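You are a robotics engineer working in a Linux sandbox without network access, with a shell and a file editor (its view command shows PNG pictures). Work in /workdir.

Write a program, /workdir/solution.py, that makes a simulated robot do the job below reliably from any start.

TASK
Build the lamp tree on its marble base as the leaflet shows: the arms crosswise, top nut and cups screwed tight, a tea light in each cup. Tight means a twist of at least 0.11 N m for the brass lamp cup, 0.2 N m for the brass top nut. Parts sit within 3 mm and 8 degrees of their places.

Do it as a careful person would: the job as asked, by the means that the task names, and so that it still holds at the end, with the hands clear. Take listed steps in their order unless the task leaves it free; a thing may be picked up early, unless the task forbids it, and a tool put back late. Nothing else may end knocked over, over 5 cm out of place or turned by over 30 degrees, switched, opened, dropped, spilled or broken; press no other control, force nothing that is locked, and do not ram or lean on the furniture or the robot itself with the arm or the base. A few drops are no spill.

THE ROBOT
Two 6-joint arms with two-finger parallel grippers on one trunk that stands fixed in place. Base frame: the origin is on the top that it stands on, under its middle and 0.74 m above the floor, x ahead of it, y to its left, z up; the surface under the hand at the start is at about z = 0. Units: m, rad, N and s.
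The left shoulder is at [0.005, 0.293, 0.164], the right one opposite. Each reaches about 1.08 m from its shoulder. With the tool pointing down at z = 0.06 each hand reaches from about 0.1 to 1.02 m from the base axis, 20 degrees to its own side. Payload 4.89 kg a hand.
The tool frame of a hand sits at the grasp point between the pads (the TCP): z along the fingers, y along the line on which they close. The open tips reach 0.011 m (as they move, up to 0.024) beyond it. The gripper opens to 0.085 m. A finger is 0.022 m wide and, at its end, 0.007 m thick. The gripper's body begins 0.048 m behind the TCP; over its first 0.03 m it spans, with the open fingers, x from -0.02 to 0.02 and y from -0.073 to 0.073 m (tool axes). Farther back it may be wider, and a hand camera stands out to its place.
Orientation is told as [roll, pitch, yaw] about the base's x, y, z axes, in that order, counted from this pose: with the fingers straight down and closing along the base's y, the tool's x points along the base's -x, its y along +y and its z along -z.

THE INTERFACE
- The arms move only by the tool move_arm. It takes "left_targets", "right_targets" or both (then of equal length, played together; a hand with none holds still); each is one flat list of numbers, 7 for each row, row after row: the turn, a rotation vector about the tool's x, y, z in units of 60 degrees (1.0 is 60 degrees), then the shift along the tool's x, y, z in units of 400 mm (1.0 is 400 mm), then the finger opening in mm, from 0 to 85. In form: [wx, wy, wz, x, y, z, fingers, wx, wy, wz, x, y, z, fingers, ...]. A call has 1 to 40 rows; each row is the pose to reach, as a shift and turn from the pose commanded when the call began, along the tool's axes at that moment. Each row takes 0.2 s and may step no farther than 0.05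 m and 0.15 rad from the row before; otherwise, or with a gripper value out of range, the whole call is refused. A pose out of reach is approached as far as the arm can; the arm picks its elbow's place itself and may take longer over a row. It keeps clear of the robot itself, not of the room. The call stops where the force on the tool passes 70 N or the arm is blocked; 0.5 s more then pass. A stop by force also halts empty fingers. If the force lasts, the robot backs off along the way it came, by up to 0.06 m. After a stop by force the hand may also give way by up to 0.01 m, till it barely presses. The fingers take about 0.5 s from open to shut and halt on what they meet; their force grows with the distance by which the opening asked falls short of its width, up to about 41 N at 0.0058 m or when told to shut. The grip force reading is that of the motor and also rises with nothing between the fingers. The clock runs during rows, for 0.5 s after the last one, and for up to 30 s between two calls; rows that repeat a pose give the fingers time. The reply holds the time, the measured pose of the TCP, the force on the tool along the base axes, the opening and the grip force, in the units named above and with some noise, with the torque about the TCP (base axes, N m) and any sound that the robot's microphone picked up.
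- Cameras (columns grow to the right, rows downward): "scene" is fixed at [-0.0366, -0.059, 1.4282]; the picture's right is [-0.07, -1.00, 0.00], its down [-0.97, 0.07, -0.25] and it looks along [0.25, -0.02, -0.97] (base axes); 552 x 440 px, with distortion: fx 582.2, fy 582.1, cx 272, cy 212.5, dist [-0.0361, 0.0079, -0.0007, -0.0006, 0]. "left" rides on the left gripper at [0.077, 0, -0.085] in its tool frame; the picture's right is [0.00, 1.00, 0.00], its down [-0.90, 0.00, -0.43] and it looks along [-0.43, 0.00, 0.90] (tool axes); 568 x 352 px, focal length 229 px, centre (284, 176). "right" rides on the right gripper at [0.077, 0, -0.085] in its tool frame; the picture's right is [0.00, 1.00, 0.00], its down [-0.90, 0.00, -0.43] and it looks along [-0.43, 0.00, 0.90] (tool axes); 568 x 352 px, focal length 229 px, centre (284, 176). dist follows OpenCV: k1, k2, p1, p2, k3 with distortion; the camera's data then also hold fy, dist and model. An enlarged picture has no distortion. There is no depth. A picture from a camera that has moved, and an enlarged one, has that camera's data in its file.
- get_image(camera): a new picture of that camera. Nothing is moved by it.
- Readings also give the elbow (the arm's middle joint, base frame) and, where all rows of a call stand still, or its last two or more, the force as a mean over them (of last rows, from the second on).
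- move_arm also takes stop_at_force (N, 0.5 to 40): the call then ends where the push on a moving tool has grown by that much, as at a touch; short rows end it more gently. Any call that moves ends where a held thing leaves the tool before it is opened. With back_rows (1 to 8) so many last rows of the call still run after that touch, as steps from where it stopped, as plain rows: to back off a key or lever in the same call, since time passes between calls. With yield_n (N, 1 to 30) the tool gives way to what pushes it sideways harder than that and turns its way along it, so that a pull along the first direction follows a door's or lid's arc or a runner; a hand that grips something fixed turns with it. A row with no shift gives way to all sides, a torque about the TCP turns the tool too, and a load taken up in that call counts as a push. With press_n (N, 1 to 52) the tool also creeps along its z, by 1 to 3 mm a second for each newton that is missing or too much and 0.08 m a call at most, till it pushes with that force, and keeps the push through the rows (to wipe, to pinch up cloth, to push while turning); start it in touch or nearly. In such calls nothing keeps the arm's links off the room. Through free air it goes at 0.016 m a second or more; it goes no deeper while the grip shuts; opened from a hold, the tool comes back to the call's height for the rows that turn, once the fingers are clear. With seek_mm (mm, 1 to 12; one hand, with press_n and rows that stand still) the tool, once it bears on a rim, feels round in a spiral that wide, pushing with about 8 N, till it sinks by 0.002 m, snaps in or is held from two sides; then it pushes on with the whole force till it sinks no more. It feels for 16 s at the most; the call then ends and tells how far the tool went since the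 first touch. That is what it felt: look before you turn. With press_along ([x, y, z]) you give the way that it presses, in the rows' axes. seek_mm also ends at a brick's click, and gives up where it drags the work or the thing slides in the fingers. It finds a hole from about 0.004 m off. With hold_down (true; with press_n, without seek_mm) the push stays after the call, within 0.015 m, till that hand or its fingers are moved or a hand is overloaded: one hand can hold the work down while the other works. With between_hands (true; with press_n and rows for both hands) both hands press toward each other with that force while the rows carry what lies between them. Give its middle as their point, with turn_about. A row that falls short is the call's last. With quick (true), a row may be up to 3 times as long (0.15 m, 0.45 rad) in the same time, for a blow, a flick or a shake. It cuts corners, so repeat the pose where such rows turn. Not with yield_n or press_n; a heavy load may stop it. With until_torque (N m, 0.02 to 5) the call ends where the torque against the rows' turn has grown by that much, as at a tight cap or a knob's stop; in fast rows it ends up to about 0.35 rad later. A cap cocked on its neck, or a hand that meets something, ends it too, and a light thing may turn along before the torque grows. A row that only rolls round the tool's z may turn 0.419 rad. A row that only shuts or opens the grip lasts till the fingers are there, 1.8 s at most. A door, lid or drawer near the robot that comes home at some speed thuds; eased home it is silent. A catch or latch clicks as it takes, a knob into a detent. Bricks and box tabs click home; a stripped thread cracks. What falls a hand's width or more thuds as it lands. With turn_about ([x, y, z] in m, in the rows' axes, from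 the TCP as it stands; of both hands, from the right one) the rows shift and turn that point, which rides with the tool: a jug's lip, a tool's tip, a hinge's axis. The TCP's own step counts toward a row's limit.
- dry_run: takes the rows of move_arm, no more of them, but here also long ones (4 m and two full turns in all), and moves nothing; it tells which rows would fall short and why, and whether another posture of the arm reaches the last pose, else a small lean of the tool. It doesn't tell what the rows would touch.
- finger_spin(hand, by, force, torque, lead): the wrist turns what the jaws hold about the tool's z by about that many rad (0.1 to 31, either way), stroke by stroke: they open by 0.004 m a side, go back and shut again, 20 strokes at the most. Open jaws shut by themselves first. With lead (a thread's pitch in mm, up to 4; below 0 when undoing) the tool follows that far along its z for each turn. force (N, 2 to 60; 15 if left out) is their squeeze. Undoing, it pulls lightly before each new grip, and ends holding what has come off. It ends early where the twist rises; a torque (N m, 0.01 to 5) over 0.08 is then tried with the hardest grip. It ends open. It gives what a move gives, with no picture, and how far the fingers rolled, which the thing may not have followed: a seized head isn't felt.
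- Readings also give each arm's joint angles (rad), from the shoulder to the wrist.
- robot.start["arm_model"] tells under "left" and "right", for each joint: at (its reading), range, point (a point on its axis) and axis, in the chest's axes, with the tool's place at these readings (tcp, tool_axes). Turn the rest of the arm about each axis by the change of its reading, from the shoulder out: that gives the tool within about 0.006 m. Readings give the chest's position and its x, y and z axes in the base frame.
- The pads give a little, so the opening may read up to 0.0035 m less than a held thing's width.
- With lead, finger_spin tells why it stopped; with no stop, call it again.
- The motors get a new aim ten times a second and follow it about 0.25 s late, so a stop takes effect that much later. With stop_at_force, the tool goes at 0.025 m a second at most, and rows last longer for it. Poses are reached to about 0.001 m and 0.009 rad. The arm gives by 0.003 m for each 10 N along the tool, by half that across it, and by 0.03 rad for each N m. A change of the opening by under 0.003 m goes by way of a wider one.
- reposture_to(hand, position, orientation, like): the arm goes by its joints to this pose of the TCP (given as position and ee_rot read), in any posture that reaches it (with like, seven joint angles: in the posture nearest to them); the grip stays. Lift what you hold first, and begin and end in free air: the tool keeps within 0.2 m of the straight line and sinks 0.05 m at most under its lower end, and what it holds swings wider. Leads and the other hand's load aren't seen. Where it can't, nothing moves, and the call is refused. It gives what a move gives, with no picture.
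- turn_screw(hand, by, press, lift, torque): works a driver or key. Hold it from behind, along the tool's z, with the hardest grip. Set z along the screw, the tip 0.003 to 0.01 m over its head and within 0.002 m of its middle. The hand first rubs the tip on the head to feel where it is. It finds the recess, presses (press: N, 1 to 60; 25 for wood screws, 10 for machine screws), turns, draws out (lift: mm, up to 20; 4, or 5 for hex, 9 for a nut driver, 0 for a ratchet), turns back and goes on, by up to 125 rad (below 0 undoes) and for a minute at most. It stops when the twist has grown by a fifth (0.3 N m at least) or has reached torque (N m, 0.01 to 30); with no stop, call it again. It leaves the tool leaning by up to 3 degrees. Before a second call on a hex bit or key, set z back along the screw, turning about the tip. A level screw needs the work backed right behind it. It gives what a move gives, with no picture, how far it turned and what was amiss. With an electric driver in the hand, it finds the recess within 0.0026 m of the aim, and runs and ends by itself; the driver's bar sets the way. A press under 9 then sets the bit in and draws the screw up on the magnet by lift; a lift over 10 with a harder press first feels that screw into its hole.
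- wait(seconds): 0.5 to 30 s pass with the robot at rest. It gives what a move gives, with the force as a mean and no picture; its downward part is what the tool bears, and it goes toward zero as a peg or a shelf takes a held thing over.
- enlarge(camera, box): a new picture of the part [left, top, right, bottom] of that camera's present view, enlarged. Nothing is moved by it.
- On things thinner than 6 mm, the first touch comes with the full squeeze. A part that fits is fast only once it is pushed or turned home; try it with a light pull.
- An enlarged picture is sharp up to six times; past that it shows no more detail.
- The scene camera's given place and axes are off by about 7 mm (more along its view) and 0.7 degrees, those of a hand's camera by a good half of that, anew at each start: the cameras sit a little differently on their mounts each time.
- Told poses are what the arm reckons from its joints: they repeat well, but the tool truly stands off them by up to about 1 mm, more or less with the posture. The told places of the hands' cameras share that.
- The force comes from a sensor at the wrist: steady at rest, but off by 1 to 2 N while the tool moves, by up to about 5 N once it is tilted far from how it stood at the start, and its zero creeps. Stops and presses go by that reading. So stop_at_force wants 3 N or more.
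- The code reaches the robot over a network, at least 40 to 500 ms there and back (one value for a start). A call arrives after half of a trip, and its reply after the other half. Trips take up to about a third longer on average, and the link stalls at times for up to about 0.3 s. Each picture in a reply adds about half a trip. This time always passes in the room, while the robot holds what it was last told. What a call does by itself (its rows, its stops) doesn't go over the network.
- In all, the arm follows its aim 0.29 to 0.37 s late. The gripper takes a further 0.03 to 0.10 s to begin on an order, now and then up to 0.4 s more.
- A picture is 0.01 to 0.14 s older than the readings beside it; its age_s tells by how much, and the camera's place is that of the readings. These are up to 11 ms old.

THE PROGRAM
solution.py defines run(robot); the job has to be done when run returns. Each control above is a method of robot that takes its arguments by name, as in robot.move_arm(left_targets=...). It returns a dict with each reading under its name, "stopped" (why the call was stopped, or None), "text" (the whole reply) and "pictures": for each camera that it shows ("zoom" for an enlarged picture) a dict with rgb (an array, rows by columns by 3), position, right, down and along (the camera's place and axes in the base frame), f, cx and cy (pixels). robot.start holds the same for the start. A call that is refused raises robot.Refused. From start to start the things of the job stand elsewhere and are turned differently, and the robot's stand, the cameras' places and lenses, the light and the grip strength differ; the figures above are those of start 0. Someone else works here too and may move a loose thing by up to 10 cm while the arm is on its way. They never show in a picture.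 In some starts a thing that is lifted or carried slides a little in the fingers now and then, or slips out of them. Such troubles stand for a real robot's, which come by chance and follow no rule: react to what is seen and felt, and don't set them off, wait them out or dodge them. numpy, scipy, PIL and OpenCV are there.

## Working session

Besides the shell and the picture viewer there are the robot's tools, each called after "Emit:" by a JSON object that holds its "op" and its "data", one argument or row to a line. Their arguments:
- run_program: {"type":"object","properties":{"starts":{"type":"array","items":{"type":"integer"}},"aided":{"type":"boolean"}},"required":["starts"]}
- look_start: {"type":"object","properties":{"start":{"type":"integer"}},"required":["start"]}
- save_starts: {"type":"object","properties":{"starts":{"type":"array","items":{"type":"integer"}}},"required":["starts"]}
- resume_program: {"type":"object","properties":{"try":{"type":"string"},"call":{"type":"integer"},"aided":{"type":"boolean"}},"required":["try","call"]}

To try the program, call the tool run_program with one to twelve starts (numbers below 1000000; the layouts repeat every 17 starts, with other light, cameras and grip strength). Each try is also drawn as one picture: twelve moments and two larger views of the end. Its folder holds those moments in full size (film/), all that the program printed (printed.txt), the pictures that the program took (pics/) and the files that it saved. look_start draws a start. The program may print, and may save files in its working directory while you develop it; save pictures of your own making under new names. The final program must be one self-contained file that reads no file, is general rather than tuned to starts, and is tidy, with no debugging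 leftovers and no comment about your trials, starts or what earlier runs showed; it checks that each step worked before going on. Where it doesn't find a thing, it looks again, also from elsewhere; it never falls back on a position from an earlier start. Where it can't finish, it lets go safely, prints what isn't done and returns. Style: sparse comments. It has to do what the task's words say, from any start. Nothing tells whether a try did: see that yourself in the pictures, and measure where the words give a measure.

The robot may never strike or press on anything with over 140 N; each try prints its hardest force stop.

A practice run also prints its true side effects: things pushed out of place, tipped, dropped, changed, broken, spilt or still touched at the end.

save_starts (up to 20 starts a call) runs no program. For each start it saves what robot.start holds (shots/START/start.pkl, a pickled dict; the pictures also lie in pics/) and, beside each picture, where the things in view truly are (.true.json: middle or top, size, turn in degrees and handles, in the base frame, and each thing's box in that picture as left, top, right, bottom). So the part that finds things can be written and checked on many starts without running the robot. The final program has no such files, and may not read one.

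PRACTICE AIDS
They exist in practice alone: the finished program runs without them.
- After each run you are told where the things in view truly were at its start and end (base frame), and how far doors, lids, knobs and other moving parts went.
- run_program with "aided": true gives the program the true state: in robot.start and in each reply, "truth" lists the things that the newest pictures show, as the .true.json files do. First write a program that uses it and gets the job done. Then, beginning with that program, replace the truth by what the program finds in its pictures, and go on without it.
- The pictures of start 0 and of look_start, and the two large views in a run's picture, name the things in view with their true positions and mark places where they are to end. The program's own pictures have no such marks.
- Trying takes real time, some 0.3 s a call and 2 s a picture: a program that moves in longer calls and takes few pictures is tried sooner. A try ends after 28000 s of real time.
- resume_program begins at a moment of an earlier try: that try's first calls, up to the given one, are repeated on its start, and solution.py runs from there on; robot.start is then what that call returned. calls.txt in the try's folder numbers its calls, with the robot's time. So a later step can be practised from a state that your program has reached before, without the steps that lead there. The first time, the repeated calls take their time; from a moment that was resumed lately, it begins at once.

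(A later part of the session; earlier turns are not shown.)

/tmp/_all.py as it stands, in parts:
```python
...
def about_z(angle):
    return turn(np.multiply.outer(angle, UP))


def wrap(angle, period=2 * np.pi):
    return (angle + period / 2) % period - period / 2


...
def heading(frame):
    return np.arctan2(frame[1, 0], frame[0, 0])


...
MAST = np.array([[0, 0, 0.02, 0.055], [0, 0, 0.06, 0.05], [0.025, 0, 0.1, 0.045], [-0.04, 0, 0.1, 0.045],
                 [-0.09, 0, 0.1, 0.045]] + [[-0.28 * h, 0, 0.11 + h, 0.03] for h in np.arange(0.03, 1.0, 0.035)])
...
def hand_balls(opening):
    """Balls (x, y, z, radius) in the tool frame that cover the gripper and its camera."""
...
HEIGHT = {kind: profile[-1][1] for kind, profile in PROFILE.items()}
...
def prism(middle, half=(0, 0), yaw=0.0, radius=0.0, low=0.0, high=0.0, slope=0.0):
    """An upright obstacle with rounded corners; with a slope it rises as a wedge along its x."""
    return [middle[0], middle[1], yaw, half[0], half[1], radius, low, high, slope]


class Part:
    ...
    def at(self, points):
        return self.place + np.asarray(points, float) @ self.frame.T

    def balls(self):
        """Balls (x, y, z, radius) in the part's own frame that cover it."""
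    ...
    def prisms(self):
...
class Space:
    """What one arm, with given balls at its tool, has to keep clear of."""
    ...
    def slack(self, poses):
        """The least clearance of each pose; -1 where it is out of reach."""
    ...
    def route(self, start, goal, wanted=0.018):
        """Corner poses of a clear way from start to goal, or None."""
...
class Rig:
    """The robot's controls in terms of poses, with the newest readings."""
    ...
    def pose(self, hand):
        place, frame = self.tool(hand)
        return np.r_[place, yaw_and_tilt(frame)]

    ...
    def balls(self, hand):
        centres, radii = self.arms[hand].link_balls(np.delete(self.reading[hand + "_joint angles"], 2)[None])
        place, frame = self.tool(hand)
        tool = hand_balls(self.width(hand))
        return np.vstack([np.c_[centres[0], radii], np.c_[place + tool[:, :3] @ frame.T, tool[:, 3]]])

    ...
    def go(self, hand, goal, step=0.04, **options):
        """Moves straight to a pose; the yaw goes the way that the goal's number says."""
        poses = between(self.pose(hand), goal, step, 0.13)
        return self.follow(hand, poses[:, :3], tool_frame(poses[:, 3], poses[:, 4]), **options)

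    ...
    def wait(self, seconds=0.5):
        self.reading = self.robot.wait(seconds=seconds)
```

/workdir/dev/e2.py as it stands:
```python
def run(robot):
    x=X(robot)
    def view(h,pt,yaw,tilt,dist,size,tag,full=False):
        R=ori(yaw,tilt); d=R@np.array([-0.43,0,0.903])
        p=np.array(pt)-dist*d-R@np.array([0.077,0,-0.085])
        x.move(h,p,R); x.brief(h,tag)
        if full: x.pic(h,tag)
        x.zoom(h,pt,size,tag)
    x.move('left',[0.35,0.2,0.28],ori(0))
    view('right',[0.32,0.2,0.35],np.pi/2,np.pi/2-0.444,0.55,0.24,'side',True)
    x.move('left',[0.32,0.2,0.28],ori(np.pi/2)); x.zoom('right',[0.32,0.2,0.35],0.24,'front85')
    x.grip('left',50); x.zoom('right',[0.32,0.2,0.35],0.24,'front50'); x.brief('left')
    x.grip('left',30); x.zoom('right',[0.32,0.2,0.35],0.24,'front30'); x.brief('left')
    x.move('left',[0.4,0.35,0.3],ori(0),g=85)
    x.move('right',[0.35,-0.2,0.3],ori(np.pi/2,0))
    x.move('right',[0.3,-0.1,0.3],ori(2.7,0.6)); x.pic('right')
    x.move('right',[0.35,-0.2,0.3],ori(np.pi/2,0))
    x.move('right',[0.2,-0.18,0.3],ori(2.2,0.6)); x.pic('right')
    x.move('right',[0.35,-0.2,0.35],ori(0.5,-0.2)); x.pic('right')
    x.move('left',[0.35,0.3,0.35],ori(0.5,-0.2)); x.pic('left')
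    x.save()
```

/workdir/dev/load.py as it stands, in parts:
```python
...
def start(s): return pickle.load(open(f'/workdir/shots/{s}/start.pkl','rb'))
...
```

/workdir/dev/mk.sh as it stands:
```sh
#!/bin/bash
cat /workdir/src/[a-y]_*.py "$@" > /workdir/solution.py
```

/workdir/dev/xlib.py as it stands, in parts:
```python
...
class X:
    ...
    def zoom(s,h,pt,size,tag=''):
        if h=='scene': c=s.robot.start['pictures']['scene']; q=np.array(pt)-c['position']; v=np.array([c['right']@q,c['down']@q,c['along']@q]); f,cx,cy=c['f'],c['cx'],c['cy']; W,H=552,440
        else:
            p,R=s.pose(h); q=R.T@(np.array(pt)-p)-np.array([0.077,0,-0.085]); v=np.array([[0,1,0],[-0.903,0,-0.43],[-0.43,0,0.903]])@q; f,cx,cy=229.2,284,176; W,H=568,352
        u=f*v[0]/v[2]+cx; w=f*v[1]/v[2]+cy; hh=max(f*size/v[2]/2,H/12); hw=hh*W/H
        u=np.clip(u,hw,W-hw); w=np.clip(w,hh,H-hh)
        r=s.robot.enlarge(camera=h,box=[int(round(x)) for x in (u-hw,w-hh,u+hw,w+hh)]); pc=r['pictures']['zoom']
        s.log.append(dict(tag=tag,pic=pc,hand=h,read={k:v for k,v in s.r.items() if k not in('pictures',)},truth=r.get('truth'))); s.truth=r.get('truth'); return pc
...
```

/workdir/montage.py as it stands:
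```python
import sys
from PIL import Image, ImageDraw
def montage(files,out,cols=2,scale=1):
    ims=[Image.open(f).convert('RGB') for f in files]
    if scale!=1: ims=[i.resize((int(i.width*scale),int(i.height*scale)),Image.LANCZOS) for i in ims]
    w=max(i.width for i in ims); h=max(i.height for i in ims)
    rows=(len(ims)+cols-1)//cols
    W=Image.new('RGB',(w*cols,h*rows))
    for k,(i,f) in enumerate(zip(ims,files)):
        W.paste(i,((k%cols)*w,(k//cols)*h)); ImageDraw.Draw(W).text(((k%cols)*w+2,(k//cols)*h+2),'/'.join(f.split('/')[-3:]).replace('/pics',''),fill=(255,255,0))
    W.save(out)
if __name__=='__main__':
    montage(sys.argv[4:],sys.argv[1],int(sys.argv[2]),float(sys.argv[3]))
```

```bash
cd /workdir && cat src/d_plan.py src/g_rig.py dev/load.py dev/xh.py dev/e3.py
```

```text
# ---------------------------------------------------------------- clearance and routes
# A pose is (x, y, z, yaw, tilt).

def gap_to_prisms(points, prisms):
    x, y, yaw, half_x, half_y, radius, low, high, slope = prisms.T.astype(np.float32)
    dx, dy, z = points[..., 0:1] - x, points[..., 1:2] - y, points[..., 2:3]
    u, v = dx * np.cos(yaw) + dy * np.sin(yaw), dy * np.cos(yaw) - dx * np.sin(yaw)
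    flat = np.hypot(np.maximum(abs(u) - half_x, 0), np.maximum(abs(v) - half_y, 0)) - radius
    gap = np.hypot(np.maximum(flat, 0), np.maximum(np.maximum(low - z, z - high), 0))
    over_wedge = np.where(slope > 0, (z - slope * (u + half_x)) / np.hypot(1, slope), 0)
    return np.maximum(gap, over_wedge).min(-1)


def gap_to_balls(points, centres, radii):
    centres = centres.astype(np.float32)
    squares = (points ** 2).sum(-1)[..., None] + (centres ** 2).sum(-1)[..., None, :]
    squares -= 2 * points @ np.swapaxes(centres, -1, -2)
    return (np.sqrt(np.maximum(squares, 0)) - radii.astype(np.float32)).min(-1)


def between(a, b, step=0.015, angle=0.06):
    """Evenly spaced poses after a, up to and including b."""
    a, b = np.asarray(a, float), np.asarray(b, float)
    count = np.ceil(max(np.linalg.norm(b[:3] - a[:3]) / step, np.linalg.norm(b[3:] - a[3:]) / angle, 1))
    return a + np.outer(np.arange(1, count + 1) / count, b - a)


class Space:
    """What one arm, with given balls at its tool, has to keep clear of."""

    LINK_MARGIN = 0.01

    def __init__(self, arm, tool_balls, prisms, balls, bounds):
        self.arm, self.tool_balls, self.balls, self.bounds = arm, tool_balls, balls, bounds
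        self.prisms = np.array(prisms or [prism((9, 9))])

    def slack(self, poses):
        """The least clearance of each pose; -1 where it is out of reach."""
        poses = np.atleast_2d(poses)
        if len(poses) > 300:
            return np.concatenate([self.slack(poses[i:i + 300]) for i in range(0, len(poses), 300)])
        frames = tool_frame(poses[:, 3], poses[:, 4])
        q = self.arm.solve(poses[:, :3], frames)
        reached = ~np.isnan(q[:, 0])
        result = np.full(len(poses), -1.0)
        if not reached.any():
            return result
        links, link_radii = self.arm.link_balls(q[reached])
        tool = poses[reached, None, :3] + self.tool_balls[:, :3] @ np.swapaxes(frames[reached], 1, 2)
        foot, trunk, wrist = 4, 17, 29
        points = np.concatenate([links[:, foot:], tool], 1).astype(np.float32)
        radii = np.concatenate([link_radii[foot:] + self.LINK_MARGIN, self.tool_balls[:, 3]])
        gap = np.minimum(gap_to_prisms(points, self.prisms), gap_to_balls(points, self.balls[:, :3], self.balls[:, 3]))
        right, left, back = self.bounds
        gap = np.minimum.reduce([gap, points[..., 1] - right, left - points[..., 1], back - points[..., 0]])
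        gap = np.minimum(gap, points[..., 2] + np.where(radii < 0.013, 0.015, 0))
        outer = slice(wrist - foot, None)
        gap[:, outer] = np.minimum(gap[:, outer], gap_to_balls(points[:, outer], links[:, :trunk], link_radii[:trunk]))
        hand = slice(len(link_radii) - foot, None)
        gap[:, hand] = np.minimum(gap[:, hand], gap_to_balls(points[:, hand], links[:, :wrist], link_radii[:wrist]))
        result[reached] = (gap - radii).min(1)
        return result

    def route(self, start, goal, wanted=0.018):
        """Corner poses of a clear way from start to goal, or None."""
        start, goal = np.array(start, float), np.array(goal, float)
        first, last = self.slack([start, goal])
        if last < min(0, first) - 0.002 or last == -1:
            return None
        short = wrap(goal[3] - start[3])
        goals = [np.r_[goal[:3], start[3] + way, goal[4]] for way in (short, short - np.copysign(2 * np.pi, short))]
        rolls = [self.arm.solve(p[:3], tool_frame(*p[3:]))[5] for p in (start, goal)]
        way = -(rolls[1] - rolls[0]) * self.arm.flip[1]
        goal = min(goals, key=lambda g: abs(g[3] - start[3] - way))

        def clear(a, b):
            poses = between(a, b)
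            need = np.minimum.reduce([np.full(len(poses), wanted)] + [
                slack - 0.002 + 0.12 * np.linalg.norm(poses[:, :3] - end[:3], axis=1)
                for slack, end in ((first, start), (last, goal))])
            return bool((self.slack(poses) >= np.maximum(need, -0.5)).all())

        def lifted(pose, z):
            return np.r_[pose[:2], max(pose[2], z), pose[3:]]

        for z in (0, 0.1, 0.15, 0.2, 0.25, 0.3, 0.36):
            corners = [start, lifted(start, z), lifted(goal, z), goal]
            if all(clear(a, b) for a, b in zip(corners, corners[1:])):
                return shorten(corners, clear)
        corners = search_route(start, goal, clear)
        return shorten(corners, clear) if corners else None


def shorten(corners, clear):
    kept, i = [], 0
    while i < len(corners) - 1:
        i = next(j for j in range(len(corners) - 1, i, -1) if j == i + 1 or clear(corners[i], corners[j]))
        kept.append(corners[i])
    return kept


def search_route(start, goal, clear):
    """Grows a random tree from either end until the two meet."""
    random = np.random.default_rng(0)
    scale = np.array([1, 1, 1, 0.12, 0.25])
    low = np.minimum(start, goal) - [0.15, 0.15, 0, 0.7, 0.3]
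    high = np.maximum(start, goal) + [0.15, 0.15, 0.2, 0.7, 0.3]
    trees = [[[start]], [[goal]]]

    def nearest(tree, pose):
        return min(tree, key=lambda branch: np.linalg.norm((branch[-1] - pose) * scale))

    for attempt in range(1500):
        grown, other = trees[attempt % 2], trees[1 - attempt % 2]
        aim = random.uniform(low, high)
        branch = nearest(grown, aim)
        step = aim - branch[-1]
        tip = branch[-1] + step * min(1, 0.1 / np.linalg.norm(step * scale))
        if clear(branch[-1], tip):
            grown.append(branch + [tip])
            meeting = nearest(other, tip)
            if clear(tip, meeting[-1]):
                corners = grown[-1] + meeting[::-1]
                return corners[::-1] if attempt % 2 else corners
    return None


# ---------------------------------------------------------------- moving and feeling

class Rig:
    """The robot's controls in terms of poses, with the newest readings."""

    def __init__(self, robot):
        self.robot, self.reading = robot, robot.start
        self.arms = {hand: Arm(hand, robot.start) for hand in ("left", "right")}
        self.asked = {hand: 0.085 for hand in self.arms}

    def tool(self, hand):
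        frame = Rotation.from_euler("xyz", self.reading[hand + "_ee_rot"]).as_matrix() @ DOWNWARD
        return np.array(self.reading[hand + "_position"]), frame

    def pose(self, hand):
        place, frame = self.tool(hand)
        return np.r_[place, yaw_and_tilt(frame)]

    def width(self, hand):
        return self.reading[hand + "_grip_width"]

    def force(self, hand):
        return np.array(self.reading[hand + "_ft_force"])

    def balls(self, hand):
        centres, radii = self.arms[hand].link_balls(np.delete(self.reading[hand + "_joint angles"], 2)[None])
        place, frame = self.tool(hand)
        tool = hand_balls(self.width(hand))
        return np.vstack([np.c_[centres[0], radii], np.c_[place + tool[:, :3] @ frame.T, tool[:, 3]]])

    def send(self, hand, steps, **options):
        """Plays rows of (turn, shift) in the tool's axes; tells why they stopped, or None."""
        rows = [[*np.divide(spin, np.pi / 3), *np.divide(shift, 0.4), 1000 * self.asked[hand]] for spin, shift in steps]
        self.reading = self.robot.move_arm(**{hand + "_targets": np.ravel(rows).tolist()}, **options)
        return self.reading["stopped"]

    def follow(self, hand, places, frames, **options):
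        for i in range(0, len(places), 20):
            place, frame = self.tool(hand)
            steps = [(turn_vector(frame.T @ f), frame.T @ (p - place)) for p, f in zip(places[i:i + 20], frames[i:i + 20])]
            stopped = self.send(hand, steps, **options)
            if stopped:
                return stopped
        return None

    def go(self, hand, goal, step=0.04, **options):
        """Moves straight to a pose; the yaw goes the way that the goal's number says."""
        poses = between(self.pose(hand), goal, step, 0.13)
        return self.follow(hand, poses[:, :3], tool_frame(poses[:, 3], poses[:, 4]), **options)

    def shift(self, hand, offset, spin=(0, 0, 0), step=0.02, **options):
        """Shifts and turns the tool, both given in the base frame."""
        frame = self.tool(hand)[1]
        count = int(np.ceil(max(np.linalg.norm(offset) / step, np.linalg.norm(spin) / 0.1, 1)))
        count = min(count, 40)
        shares = np.arange(1, count + 1) / count
        return self.send(hand, [(s * frame.T @ spin, s * frame.T @ offset) for s in shares], **options)

    def grip(self, hand, opening):
        self.asked[hand] = opening
        self.send(hand, [(np.zeros(3), np.zeros(3))])

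    def wait(self, seconds=0.5):
        self.reading = self.robot.wait(seconds=seconds)
import glob,os,pickle,json
_src=''.join(open(f).read() for f in sorted(glob.glob('/workdir/src/[a-y]_*.py')))
open('/tmp/_all.py','w').write(_src)
exec(compile(_src,'/tmp/_all.py','exec'),globals())
np.set_printoptions(precision=4,suppress=True,linewidth=160)
def start(s): return pickle.load(open(f'/workdir/shots/{s}/start.pkl','rb'))
def rpose(r,h): return np.array(r[h+'_position']), Rotation.from_euler('xyz',r[h+'_ee_rot']).as_matrix()@DOWNWARD
def proj(pc,X):
    q=np.asarray(X,float)-pc['position']; z=q@pc['along']; x=(q@pc['right'])/z; y=(q@pc['down'])/z
    if 'dist' in pc:
        k=pc['dist']; r2=x*x+y*y; s=1+k[0]*r2+k[1]*r2*r2; x,y=x*s,y*s
    return np.stack([pc['f']*x+pc['cx'],pc['f']*y+pc['cy']],-1),z

import pickle
class Fake:
    def __init__(s,robot):
        s._r=robot; s.start=dict(robot.start); s.Refused=robot.Refused
        rg=[[-2.96706, 2.96706], [-1.65806, 1.95477], [0.0, 0.0], [0.03491, 2.86234], [-1.15192, 4.76475], [-2.96706, 2.96706], [-3.05433, 3.05433]]
        s.start.setdefault('arm_model',{h:dict(point=[[0.06,y,0]],range=rg) for h,y in (('left',0.42),('right',-0.42))})
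        if 'left_position' not in s.start: s.start.update(robot.wait(seconds=0.5))
    def __getattr__(s,k): return getattr(s._r,k)
def brief(rig,h,tag):
    r=rig.reading
    print(f"{tag:8s} t{r['clock']}",r[h+'_position'],r[h+'_ee_rot'],'F',r[h+'_ft_force'],'T',r[h+'_ft_torque'],'w',r[h+'_grip_width'],r[h+'_grasp_force'],'q6',r[h+'_joint angles'][6])
    for l in r['text'].split('\n'):
        if not l.startswith(('left','right','chest','clock','stops so')): print('    >>',l[:110])

def run(robot):
    import pickle
    rig=Rig(robot)
    def B(h,tag):
        r=rig.reading
        print(f"{tag:14s} t{r['clock']}",r[h+'_position'],r[h+'_ee_rot'],'F',r[h+'_ft_force'],'T',r[h+'_ft_torque'],'w',r[h+'_grip_width'],r[h+'_grasp_force'],'q6',r[h+'_joint angles'][6])
        for l in r['text'].split('\n'):
            if not l.startswith(('left','right','chest','clock','stops so')): print('    >>',l)
    names={'marble lamp base':'base','long lamp arm':'long arm','short lamp arm':'short arm','brass top nut':'top nut','brass lamp cup':'cup'}
    parts=[Part(names.get(t['name'],t['name']),[*t['centre'][:2],0],about_z(np.radians(t['yaw']))) for t in robot.start['truth'] if 'leaflet' not in t['name']]
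    get=lambda k:[p for p in parts if p.kind==k and not p.fitted][0]
    fixed=[prism((0.635,0),(0.097,0.21),high=0.27,slope=1.4),prism((0.35,0.6),(0.12,0.17),high=0.04)]
    def space(h,opening,load=None,ignore=()):
        tb=hand_balls(opening)
        if load is not None: tb=np.vstack([tb,load])
        o='left' if h=='right' else 'right'
        return Space(rig.arms[h],tb,fixed+[q for p in parts if p not in ignore for q in p.prisms()],np.vstack([MAST,rig.balls(o)]),(-0.55,0.9,0.75))
    def travel(h,goal,sp):
        cs=sp.route(rig.pose(h),goal); assert cs is not None,(goal,sp.slack(goal))
        for a,b in zip(cs,cs[1:]+[None]) :
            now=rig.pose(h); prev=cs[-1]
        prev=None
        for c in cs:
            now=rig.pose(h); c=c.copy()
            if prev is not None: c[3]+=round((now[3]-prev)/(2*np.pi))*2*np.pi
            prev=c[3]-(round((now[3]-prev)/(2*np.pi))*2*np.pi if prev is not None else 0)
            s=rig.go(h,c)
            if s: B(h,'STOP')
        g=np.array(goal,float); g[3]=rig.pose(h)[3]+wrap(g[3]-rig.pose(h)[3]); rig.go(h,g)
    def truth(h,k):
        r=robot.get_image(camera=h)
        print('    truth',[(t['name'],t['centre'],t['yaw'],t['tilt']) for t in r['truth'] if k in t['name']])
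    base=get('base'); byaw=heading(base.frame)
    def transfer(h,part,tilt,off,seat,yaws_pick,yaws_place,top,spin=False):
        # off: part foot in the un-tilted hand frame (ahead, up) from the TCP
        def pose(place,yaw): return np.r_[place-about_z(yaw)@[off[0],0,off[1]],yaw,tilt]
        op=min(0.085,WIDTH[part.kind]+0.02)
        sp=space(h,op,ignore=[part])
        sc=[min(0.02,sp.slack([pose(part.place+UP*z,y) for z in (0,0.03,0.06)]).min()) for y in yaws_pick]
        y=yaws_pick[int(np.argmax(np.array(sc)-0.001*np.abs(wrap(np.array(yaws_pick)))))]; print(part.kind,'pick',y,max(sc))
        rig.grip(h,op); travel(h,pose(part.place+UP*0.06,y),space(h,op)); 
        rig.shift(h,-UP*0.06); B(h,'down'); robot.get_image(camera=h)
        rig.grip(h,0); B(h,'shut')
        p,R=rig.tool(h); b=part.balls(); load=np.c_[(part.at(b[:,:3])-p)@R,b[:,3]]
        rig.shift(h,UP*0.06); B(h,'lifted')
        sp=space(h,op,ignore=[part])
        sc=[min(0.02,sp.slack([pose(np.r_[seat[:2],z],y+d) for z in (seat[2],(seat[2]+top)/2,top+0.025) for d in (np.linspace(-1.7,1.7,9) if spin else [0])]).min()) for y in yaws_place]
        y=yaws_place[int(np.argmax(np.array(sc)-0.001*np.abs(wrap(np.array(yaws_place)))))]; print('   place',y,max(sc))
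        travel(h,pose(np.r_[seat[:2],top+0.025],y),space(h,WIDTH[part.kind],load,[part])); B(h,'over'); truth(h,part.kind.split()[0])
        rig.shift(h,-UP*(top+0.025-seat[2]+0.004),step=0.005,stop_at_force=5); B(h,'touch'); print('   foot z',rig.pose(h)[2]+off[1]); truth(h,part.kind.split()[0])
        part.place=np.array(seat); part.frame=about_z(y); part.fitted=True
    def release(h,part,up):
        rig.grip(h,WIDTH[part.kind]+0.012); B(h,'open'); rig.shift(h,UP*up); B(h,'up'); truth(h,part.kind.split()[0])
    Y=np.arange(-3.0,3.1,0.25)
    travel('right',[0.36,-0.29,0.55,0,0],space('right',0.085)); B('right','parked')
    h='left'
    t=-0.95; p=get('red bead'); transfer(h,p,t,(0.014*np.sin(t),-0.014*np.cos(t)-0.02),base.at([0,0,0.03]),Y,Y,0.168); release(h,p,0.16)
    p=get('long arm'); transfer(h,p,0,(0.045,-0.0262),base.at([0,0,0.07]),heading(p.frame)+np.array([0,np.pi]),byaw+np.arange(4)*np.pi/2,0.168); release(h,p,0.12); lg=p
    t=-0.69; p=get('green bead'); transfer(h,p,t,(0.01*np.sin(t),-0.01*np.cos(t)-0.0275),base.at([0,0,0.084]),Y,Y,0.168); release(h,p,0.1)
    p=get('short arm'); transfer(h,p,0,(0,-0.0262),base.at([0,0,0.139]),heading(p.frame)+np.array([0,np.pi]),heading(lg.frame)+np.array([1,3])*np.pi/2,0.168); release(h,p,0.05); sh=p
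    p=get('top nut'); transfer(h,p,0,(0,-0.027),base.at([0,0,0.153]),Y,Y,0.168,True)
    rig.send(h,[(np.zeros(3),np.zeros(3))]*5,press_n=8,seek_mm=3); B(h,'seek'); truth(h,'nut')
    for k in range(3):
        rig.reading=robot.finger_spin(hand=h,by=20,force=20,torque=0.3,lead=1.25); B(h,'spin'); truth(h,'nut')
        if 'twist' in rig.reading['text']: break
    release(h,p,0.06)
    travel('left',[0.36,0.29,0.55,0,0],space('left',0.085)); h='right'
    p=[q for q in parts if q.kind=='cup' and q.place[1]>-0.05][0]; transfer(h,p,0,(0,-0.03),lg.at([0.1,0,0.014]),Y,Y,0.093+0.02,True)
    rig.send(h,[(np.zeros(3),np.zeros(3))]*5,press_n=8,seek_mm=3); B(h,'seek'); truth(h,'cup')
    for k in range(3):
        rig.reading=robot.finger_spin(hand=h,by=20,force=20,torque=0.17,lead=1.0); B(h,'spin'); truth(h,'cup')
        if 'twist' in rig.reading['text']: break
    release(h,p,0.1); cup=p
    p=[q for q in parts if q.kind=='tea light' and q.place[1]>-0.12][0]; transfer(h,p,0,(0,-0.033),cup.at([0,0,0.013]),Y,Y,0.107); release(h,p,0.1)
```

```bash
cd /workdir && ls runs/003_start0/pics | head -80; ls runs/005_start0/pics | grep png | tr '\n' ' '; cat shots/0/pics/000_left.true.json | head -c 3000; python3 -c "
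import pickle
l=pickle.load(open('runs/003_start0/log.pkl','rb'))
print(type(l),len(l)); 
for e in (l if isinstance(l,list) else l.items()): print(str(e)[:100].replace('\n',' '))
"
```

```text
000_left.json
000_left.png
000_right.json
000_right.png
000_scene.json
000_scene.png
004_left.json
004_left.png
005_zoom.json
005_zoom.png
010_zoom.json
010_zoom.png
015_zoom.json
015_zoom.png
020_left.json
020_left.png
021_zoom.json
021_zoom.png
022_zoom.json
022_zoom.png
027_left.json
027_left.png
028_zoom.json
028_zoom.png
033_left.json
033_left.png
034_zoom.json
034_zoom.png
039_left.json
039_left.png
040_zoom.json
040_zoom.png
046_zoom.json
046_zoom.png
051_zoom.json
051_zoom.png
056_zoom.json
056_zoom.png
060_right.json
060_right.png
000_left.png 000_right.png 000_scene.png 008_left.png 016_left.png 018_left.png 022_left.png 028_left.png 036_left.png 039_left.png 042_left.png 049_left.png 057_left.png 060_left.png 063_left.png 071_left.png 078_left.png 080_left.png 084_left.png 091_left.png 099_left.png 101_left.png 104_left.png 107_left.png 110_left.png 113_left.png 116_left.png 124_right.png 131_right.png 134_right.png 136_right.png 139_right.png 142_right.png 148_right.png 155_right.png 158_right.png 161_right.png {"time_s": 0.0, "things": [{"name": "marble lamp base", "centre": [0.24, 0.041, 0.084], "size": [0.13, 0.13, 0.168], "yaw": 9.0, "tilt": 0, "foot_top_z": [0.0, 0.168]}, {"name": "red bead", "centre": [0.455, -0.113, 0.02], "size": [0.042, 0.042, 0.04], "yaw": -78.0, "tilt": 0, "foot_top_z": [0.0, 0.04], "box": [153, 30, 184, 62]}, {"name": "long lamp arm", "centre": [0.466, 0.266, 0.012], "size": [0.232, 0.03, 0.023], "yaw": -96.0, "tilt": 0, "foot_top_z": [0.0, 0.023], "box": [339, 36, 490, 75]}, {"name": "tea light", "centre": [0.325, -0.443, 0.009], "size": [0.038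, 0.038, 0.018], "yaw": -79.0, "tilt": 0, "foot_top_z": [0.0, 0.018]}, {"name": "tea light", "centre": [0.291, -0.11, 0.009], "size": [0.038, 0.038, 0.018], "yaw": -174.0, "tilt": 0, "foot_top_z": [0.0, 0.018]}, {"name": "green bead", "centre": [0.407, 0.076, 0.028], "size": [0.036, 0.036, 0.055], "yaw": 136.0, "tilt": 0, "foot_top_z": [0.0, 0.055], "box": [282, 0, 308, 24]}, {"name": "short lamp arm", "centre": [0.33, 0.224, 0.012], "size": [0.168, 0.03, 0.023], "yaw": 8.0, "tilt": 0, "foot_top_z": [0.0, 0.023], "box": [389, 0, 415, 18]}, {"name": "tea light", "centre": [0.531, -0.337, 0.009], "size": [0.038, 0.038, 0.018], "yaw": 42.0, "tilt": 0, "foot_top_z": [0.0, 0.018], "box": [29, 86, 63, 111]}, {"name": "tea light", "centre": [0.413, -0.194, 0.009], "size": [0.038, 0.038, 0.018], "yaw": 24.0, "tilt": 0, "foot_top_z": [0.0, 0.018], "box": [92, 0, 127, 30]}, {"name": "brass lamp cup", "centre": [0.408, -0.399, 0.012], "size": [0.046, 0.046, 0.023], "yaw": 79.0, "tilt": 0, "foot_top_z": [0.0, 0.023]}, {"name": "brass lamp cup", "centre": [0.273, -0.2, 0.012], "size": [0.046, 0.046, 0.023], "yaw": 55.0, "tilt": 0, "foot_top_z": [0.0, 0.023]}, {"name": "brass lamp cup", "centre": [0.297, -0.286, 0.012], "size": [0.046, 0.046, 0.023], "yaw": 93.0, "tilt": 0, "foot_top_z": [0.0, 0.023]}, {"name": "brass lamp cup", "centre": [0.404, -0.026, 0.012], "size": [0.046, 0.046, 0.023], "yaw": 145.0, "tilt": 0, "foot_top_z": [0.0, 0.023], "box": [206, 0, 240, 26]}, {"name": "brass top nut", "centre": [0.493, 0.067, 0.023], "size": [0.027, 0.027, 0.046], "yaw": -28.0, "tilt": 0, "foot_top_z": [0.0, 0.046], "box": [280, 65, 297, 84]}, {"name": "lamp tree leaflet", "centre": [0.635, 0.0, 0.133], "size": [0.42, 0.193, 0.265], "yaw": -90.0, "tilt": 0, "foot_top_z": [0.0, 0.265], "box":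 [8, 103, 426, 302]}]}<class 'list'> 17
{'tag': 'red', 'pic': {'position': array([ 0.3007, -0.0652,  0.138 ]), 'right': array([ 0.2958,  0.9
{'tag': 'red', 'pic': {'position': array([ 0.3008, -0.0652,  0.1381]), 'right': array([ 0.2959,  0.9
{'tag': 'green', 'pic': {'position': array([0.2522, 0.0284, 0.1628]), 'right': array([-0.2987,  0.95
{'tag': 'nut', 'pic': {'position': array([ 0.3706, -0.0175,  0.1563]), 'right': array([-0.5663,  0.8
{'tag': 'post', 'pic': {'position': array([0.1794, 0.1958, 0.2138]), 'right': array([9.315e-01, 3.63
{'tag': 'post', 'pic': {'position': array([0.1794, 0.1958, 0.2138]), 'right': array([9.315e-01, 3.63
{'tag': '', 'pic': {'position': array([0.1794, 0.1958, 0.2139]), 'right': array([0.9315, 0.3637, 0.0
{'tag': 'posttop', 'pic': {'position': array([0.2398, 0.0423, 0.3307]), 'right': array([0.9331, 0.35
{'tag': 'posttop', 'pic': {'position': array([0.2397, 0.0424, 0.3307]), 'right': array([0.9331, 0.35
{'tag': 'hole', 'pic': {'position': array([0.3294, 0.2243, 0.1844]), 'right': array([ 0.9313,  0.364
{'tag': 'hole', 'pic': {'position': array([0.3294, 0.2244, 0.1844]), 'right': array([ 0.9314,  0.364
{'tag': 'stud', 'pic': {'position': array([0.3391, 0.3849, 0.1315]), 'right': array([ 0.9324,  0.361
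{'tag': 'stud', 'pic': {'position': array([0.3391, 0.3849, 0.1316]), 'right': array([ 9.321e-01,  3.
{'tag': 'cup', 'pic': {'position': array([ 0.263 , -0.1043,  0.1283]), 'right': array([-0.4857,  0.8
{'tag': 'cuptop', 'pic': {'position': array([ 0.403 , -0.0259,  0.1808]), 'right': array([-0.4783,  
{'tag': 'tea', 'pic': {'position': array([ 0.2712, -0.2724,  0.1259]), 'right': array([-0.4766,  0.8
{'tag': '', 'pic': {'position': array([ 0.3735, -0.1244,  0.4337]), 'right': array([-0.3067, -0.9518
```

View /workdir/start0/pics/000_left.png

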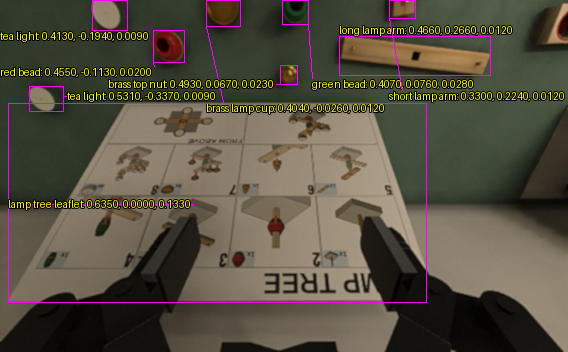

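```bash
cd /workdir && python3 montage.py /tmp/m.png 4 0.6 runs/003_start0/pics/*zoom.png; python3 -c "
import cv2,glob
for f in sorted(glob.glob('runs/003_start0/pics/*zoom.png')): print(f,cv2.imread(f).shape)
"; cat runs/003_start0/pics/005_zoom.json; cat runs/003_start0/pics/004_left.json; grep -n enlarge dev/xlib.py dev/e1.py dev/e2.py
```

```text
runs/003_start0/pics/005_zoom.png (352, 568, 3)
runs/003_start0/pics/010_zoom.png (352, 568, 3)
runs/003_start0/pics/015_zoom.png (352, 568, 3)
runs/003_start0/pics/021_zoom.png (352, 568, 3)
runs/003_start0/pics/022_zoom.png (352, 568, 3)
runs/003_start0/pics/028_zoom.png (352, 568, 3)
runs/003_start0/pics/034_zoom.png (352, 568, 3)
runs/003_start0/pics/040_zoom.png (352, 568, 3)
runs/003_start0/pics/046_zoom.png (352, 568, 3)
runs/003_start0/pics/051_zoom.png (352, 568, 3)
runs/003_start0/pics/056_zoom.png (352, 568, 3)
{"position": [0.3008, -0.0652, 0.1381], "right": [0.2959, 0.9552, -0.005], "down": [0.5607, -0.1694, 0.8105], "along": [0.7733, -0.2426, -0.5857], "f": 1169.5, "cx": 276.3, "cy": 178.6, "age_s": 0.099}{"position": [0.3007, -0.0652, 0.138], "right": [0.2958, 0.9552, -0.0049], "down": [0.5606, -0.1695, 0.8106], "along": [0.7734, -0.2425, -0.5856], "f": 229.2, "cx": 284.0, "cy": 176.0, "age_s": 0.112}dev/xlib.py:47:        r=s.robot.enlarge(camera=h,box=[int(round(x)) for x in (u-hw,w-hh,u+hw,w+hh)]); pc=r['pictures']['zoom']
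```

View /tmp/m.png

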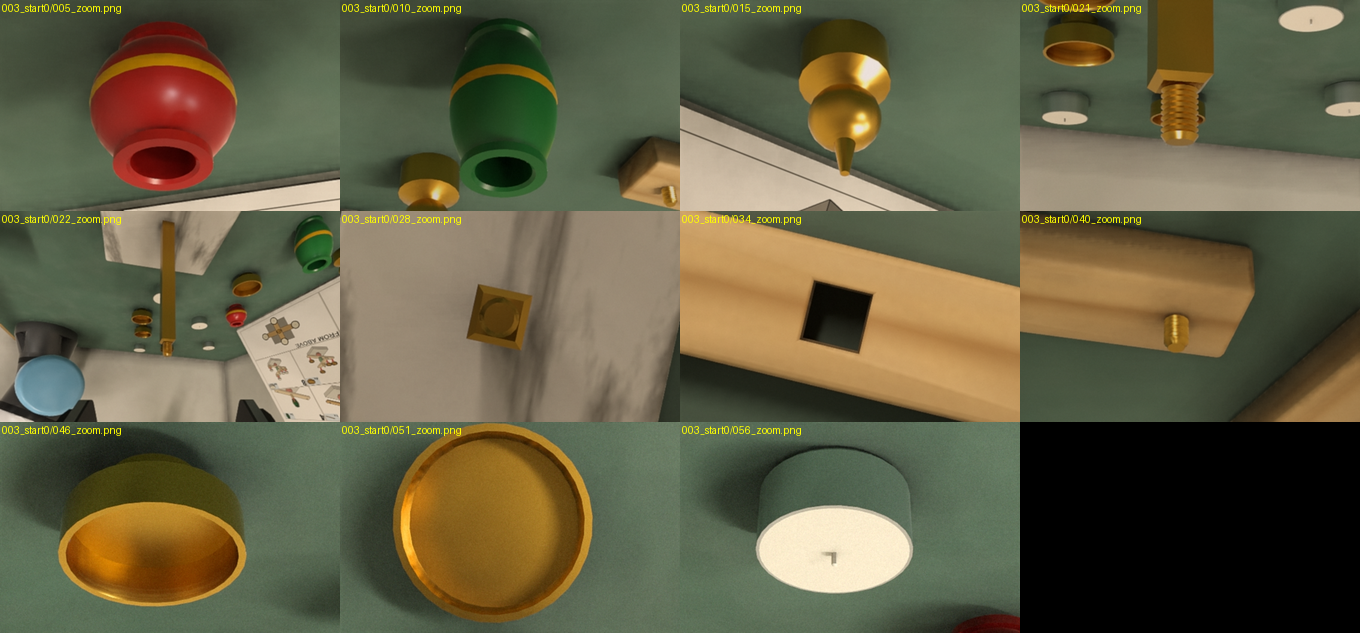

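```bash
cd /workdir && cat > dev/t6.py <<'E'
exec(open('/workdir/dev/load.py').read())
import json
for s in range(17):
    T=json.load(open(f'shots/{s}/pics/000_left.true.json'))['things']
    for c in ('right','scene'):
        for t in json.load(open(f'shots/{s}/pics/000_{c}.true.json'))['things']:
            if not any(u['centre']==t['centre'] for u in T): T.append(t)
    P=np.array([t['centre'] for t in T if 'leaflet' not in t['name']])
    L=[(t['centre'][:2],t['yaw']) for t in T if 'leaflet' in t['name']]
    st=start(s)
    print(s,len(P),'x',P[:,0].min(),P[:,0].max(),'y',P[:,1].min(),P[:,1].max(),'base',[t['centre'][:2] for t in T if 'base' in t['name']],L,'L',st['left_position'],'R',st['right_position'], st['left_ee_rot'][2],st['right_ee_rot'][2])
E
python3 dev/t6.py; python3 montage.py /tmp/m.png 6 0.42 $(for s in 0 1 2 3 4 5 6 7 8 9 10 11 12 13 14 15 16; do echo shots/$s/pics/000_scene.png; done)
```

```text
0 14 x 0.24 0.531 y -0.443 0.266 base [[0.24, 0.041]] [([0.635, 0.0], -90.0)] L [0.5585, 0.0578, 0.3311] R [0.4075, -0.3859, 0.354] 0.002 0.0
1 14 x 0.099 0.457 y -0.402 0.25 base [[0.301, -0.02]] [([0.626, -0.002], -89.0)] L [0.5562, 0.071, 0.3185] R [0.3314, -0.3395, 0.3266] 0.0 0.0
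2 15 x 0.161 0.484 y -0.375 0.5 base [[0.325, 0.099]] [([0.634, 0.001], -90.0)] L [0.5842, 0.291, 0.305] R [0.5113, -0.2308, 0.3076] 0.0 0.0
3 15 x 0.087 0.487 y -0.337 0.5 base [[0.37, -0.012]] [([0.635, 0.0], -90.0)] L [0.5122, 0.229, 0.2731] R [0.5175, -0.2161, 0.3457] 0.0 -0.002
4 14 x 0.121 0.598 y -0.366 0.243 base [[0.183, -0.039]] [([0.635, 0.0], -90.0)] L [0.5526, 0.0963, 0.2554] R [0.4072, -0.3856, 0.3177] 0.002 0.0
5 14 x 0.082 0.595 y -0.338 0.297 base [[0.278, 0.026]] [([0.632, -0.001], -89.0)] L [0.5417, 0.1455, 0.3301] R [0.5338, -0.3038, 0.2961] 0.0 0.0
6 14 x 0.137 0.418 y -0.359 0.307 base [[0.347, 0.045]] [([0.585, 0.0], -90.0)] L [0.56, 0.0334, 0.3351] R [0.4166, -0.3759, 0.3397] 0.0 -0.002
7 13 x 0.184 0.487 y -0.47 0.311 base [[0.256, -0.063]] [([0.635, -0.05], -90.0)] L [0.4738, -0.0389, 0.2684] R [0.4087, -0.384, 0.2929] 0.002 0.002
8 14 x 0.063 0.525 y -0.383 0.361 base [[0.281, -0.019]] [([0.583, -0.084], -91.0)] L [0.5572, 0.0658, 0.3585] R [0.4634, -0.3166, 0.2725] 0.0 0.0
9 13 x 0.119 0.483 y -0.306 0.373 base [[0.22, -0.019]] [([0.635, 0.0], -90.0)] L [0.5602, 0.0278, 0.3026] R [0.4323, -0.3572, 0.3334] 0.0 0.0
10 15 x 0.098 0.493 y -0.401 0.5 base [[0.239, 0.007]] [([0.615, -0.018], -88.0)] L [0.5299, 0.1834, 0.2654] R [0.5163, -0.22, 0.3081] 0.0 0.0
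11 13 x 0.091 0.444 y -0.343 0.338 base [[0.249, 0.012]] [([0.519, 0.019], -88.0)] L [0.466, 0.0912, 0.3555] R [0.475, -0.2983, 0.3354] 0.0 -0.002
12 15 x 0.152 0.534 y -0.717 0.2 base [[0.295, -0.286]] [([0.635, -0.3], -90.0)] L [0.4728, -0.0388, 0.2771] R [0.1497, -0.6648, 0.3522] 0.005 0.0
13 14 x 0.143 0.573 y -0.363 0.329 base [[0.269, 0.032]] [([0.635, 0.0], -90.0)] L [0.5935, 0.1907, 0.3352] R [0.5976, -0.2463, 0.3135] 0.0 0.0
14 14 x 0.156 0.471 y -0.424 0.324 base [[0.322, -0.063]] [([0.63, -0.043], -90.0)] L [0.5499, 0.1125, 0.3491] R [0.4024, -0.3907, 0.3281] 0.002 0.0
15 14 x 0.117 0.563 y -0.347 0.381 base [[0.264, 0.091]] [([0.635, 0.0], -90.0)] L [0.5859, 0.1533, 0.2867] R [0.4692, -0.3076, 0.3095] 0.002 0.002
16 13 x 0.192 0.537 y -0.375 0.314 base [[0.408, -0.034]] [([0.633, -0.014], -90.0)] L [0.4739, -0.0261, 0.2776] R [0.2856, -0.3795, 0.354] 0.0 0.0
```

View /tmp/m.png

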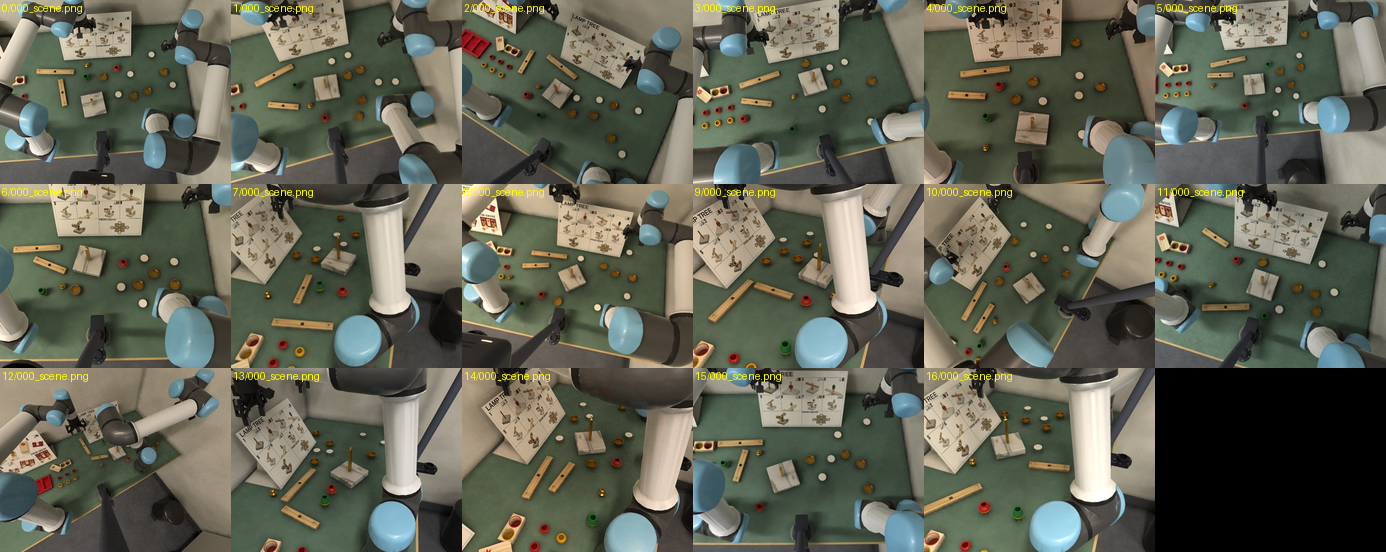

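```bash
cd /workdir && cat > dev/e6.py <<'E'

def run(robot):
    import pickle
    rig=Rig(robot); LOG=[]; TR={}
    names={'marble lamp base':'base','long lamp arm':'long arm','short lamp arm':'short arm','brass top nut':'top nut','brass lamp cup':'cup'}
    def note(r):
        for t in r.get('truth',[]): TR[(t['name'],tuple(t['centre'][:2]))]=t
    note(robot.start)
    dy=-0.3 if robot.start['right_position'][1]<-0.6 else 0
    def parts():
        return [Part(names.get(t['name'],t['name']),[*t['centre'][:2],0],about_z(np.radians(t['yaw']))) for t in TR.values() if names.get(t['name'],t['name']) in HEIGHT]
    def fixed():
        return [prism((t['centre'][0],t['centre'][1]),(0.097,0.21),high=0.27,slope=1.4) for t in TR.values() if 'leaflet' in t['name']]+[prism((0.35,0.6+dy),(0.12,0.17),high=0.04),prism((0.635,0.7+dy),(0.12,0.25),high=0.27,slope=1.4)]
    def space(h):
        o='left' if h=='right' else 'right'
        return Space(rig.arms[h],hand_balls(0.085),fixed()+[q for p in parts() for q in p.prisms()],np.vstack([MAST,rig.balls(o)]),(-0.55+dy,0.9,0.75))
    def travel(h,goal):
        cs=space(h).route(rig.pose(h),goal)
        if cs is None: return False
        prev=rig.pose(h)
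        for c in cs:
            now=rig.pose(h); g=c.copy(); g[3]=now[3]+wrap(prev[3]-now[3])+c[3]-prev[3]; prev=c
            if rig.go(h,g): print('STOP',rig.reading['stopped'])
        return True
    def snap(h,tag,at=None,size=None,full=True):
        r=robot.get_image(camera=h); note(r); pc=r['pictures'][h]
        rd={k:v for k,v in rig.reading.items() if k.startswith(h)}
        LOG.append(dict(hand=h,tag=tag,pic=pc,reading=rd,zoom=False))
        if at is not None:
            q=np.array(at)-pc['position']; z=q@pc['along']; u=pc['cx']+pc['f']*(q@pc['right'])/z; v=pc['cy']+pc['f']*(q@pc['down'])/z
            hh=max(30,pc['f']*size/z); hw=hh*568/352
            u=np.clip(u,hw,568-hw); v=np.clip(v,hh,352-hh)
            r=robot.enlarge(camera=h,box=[int(round(x)) for x in (u-hw,v-hh,u+hw,v+hh)])
            LOG.append(dict(hand=h,tag=tag,pic=r['pictures']['zoom'],reading=rd,zoom=True))
    for h in ('left','right'):
        LOG.append(dict(hand=h,tag='start',pic=robot.start['pictures'][h],reading={k:v for k,v in robot.start.items() if k.startswith(h)},zoom=False))
    home={'left':[0.33,0.25,0.42,0,-0.3],'right':[0.33,-0.25,0.42,0,-0.3]}
    for h in ('left','right','left'):
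        if np.linalg.norm(rig.pose(h)[:3]-home[h][:3])>0.01 and travel(h,home[h]): snap(h,'survey')
    base=[p for p in parts() if p.kind=='base'][0]
    for h in ('left','right'):
        o='left' if h=='right' else 'right'; s=1 if o=='left' else -1
        print('park',travel(o,[0.36,s*0.29+(dy if o=='right' else 0),0.55,0,0]))
        for y in (0,-2.0,2.0):
            ok=travel(h,[*base.place[:2],0.27,y,0])
            if ok: rig.wait(0.5); snap(h,'calib',base.at([0,0,0.05]),0.11)
            else: print('no calib',h,y)
        for p in parts():
            if p.kind=='base' or (p.place[1]-dy>0.0)!=(h=='left'): continue
            if p.kind in('cup','tea light') and sum(l['tag']==p.kind for l in LOG)>=4: continue
            t={'red bead':-0.95,'green bead':-0.69}.get(p.kind,0)
            Y=heading(p.frame)+np.array([0,np.pi]) if 'arm' in p.kind else np.arange(-3,3.1,0.5)
            poses=np.array([[*p.place[:2],0.12,y,t] for y in Y]); sl=space(h).slack(poses)
            g=poses[np.argmax(np.minimum(sl,0.025)-0.002*abs(wrap(Y-rig.pose(h)[3])))]
            if sl.max()>0.005 and travel(h,g): snap(h,p.kind,p.at([0,0,0.015]),0.05 if 'arm' not in p.kind else 0.1)
            else: print('no look',p.kind,p.place)
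        travel(h,home[h])
    pickle.dump(dict(log=LOG,truth=list(TR.values())),open('log.pkl','wb'))
    print('clock',rig.reading['clock'],len(LOG))
E
dev/mk.sh dev/e6.py
```

```text
(no output)
```

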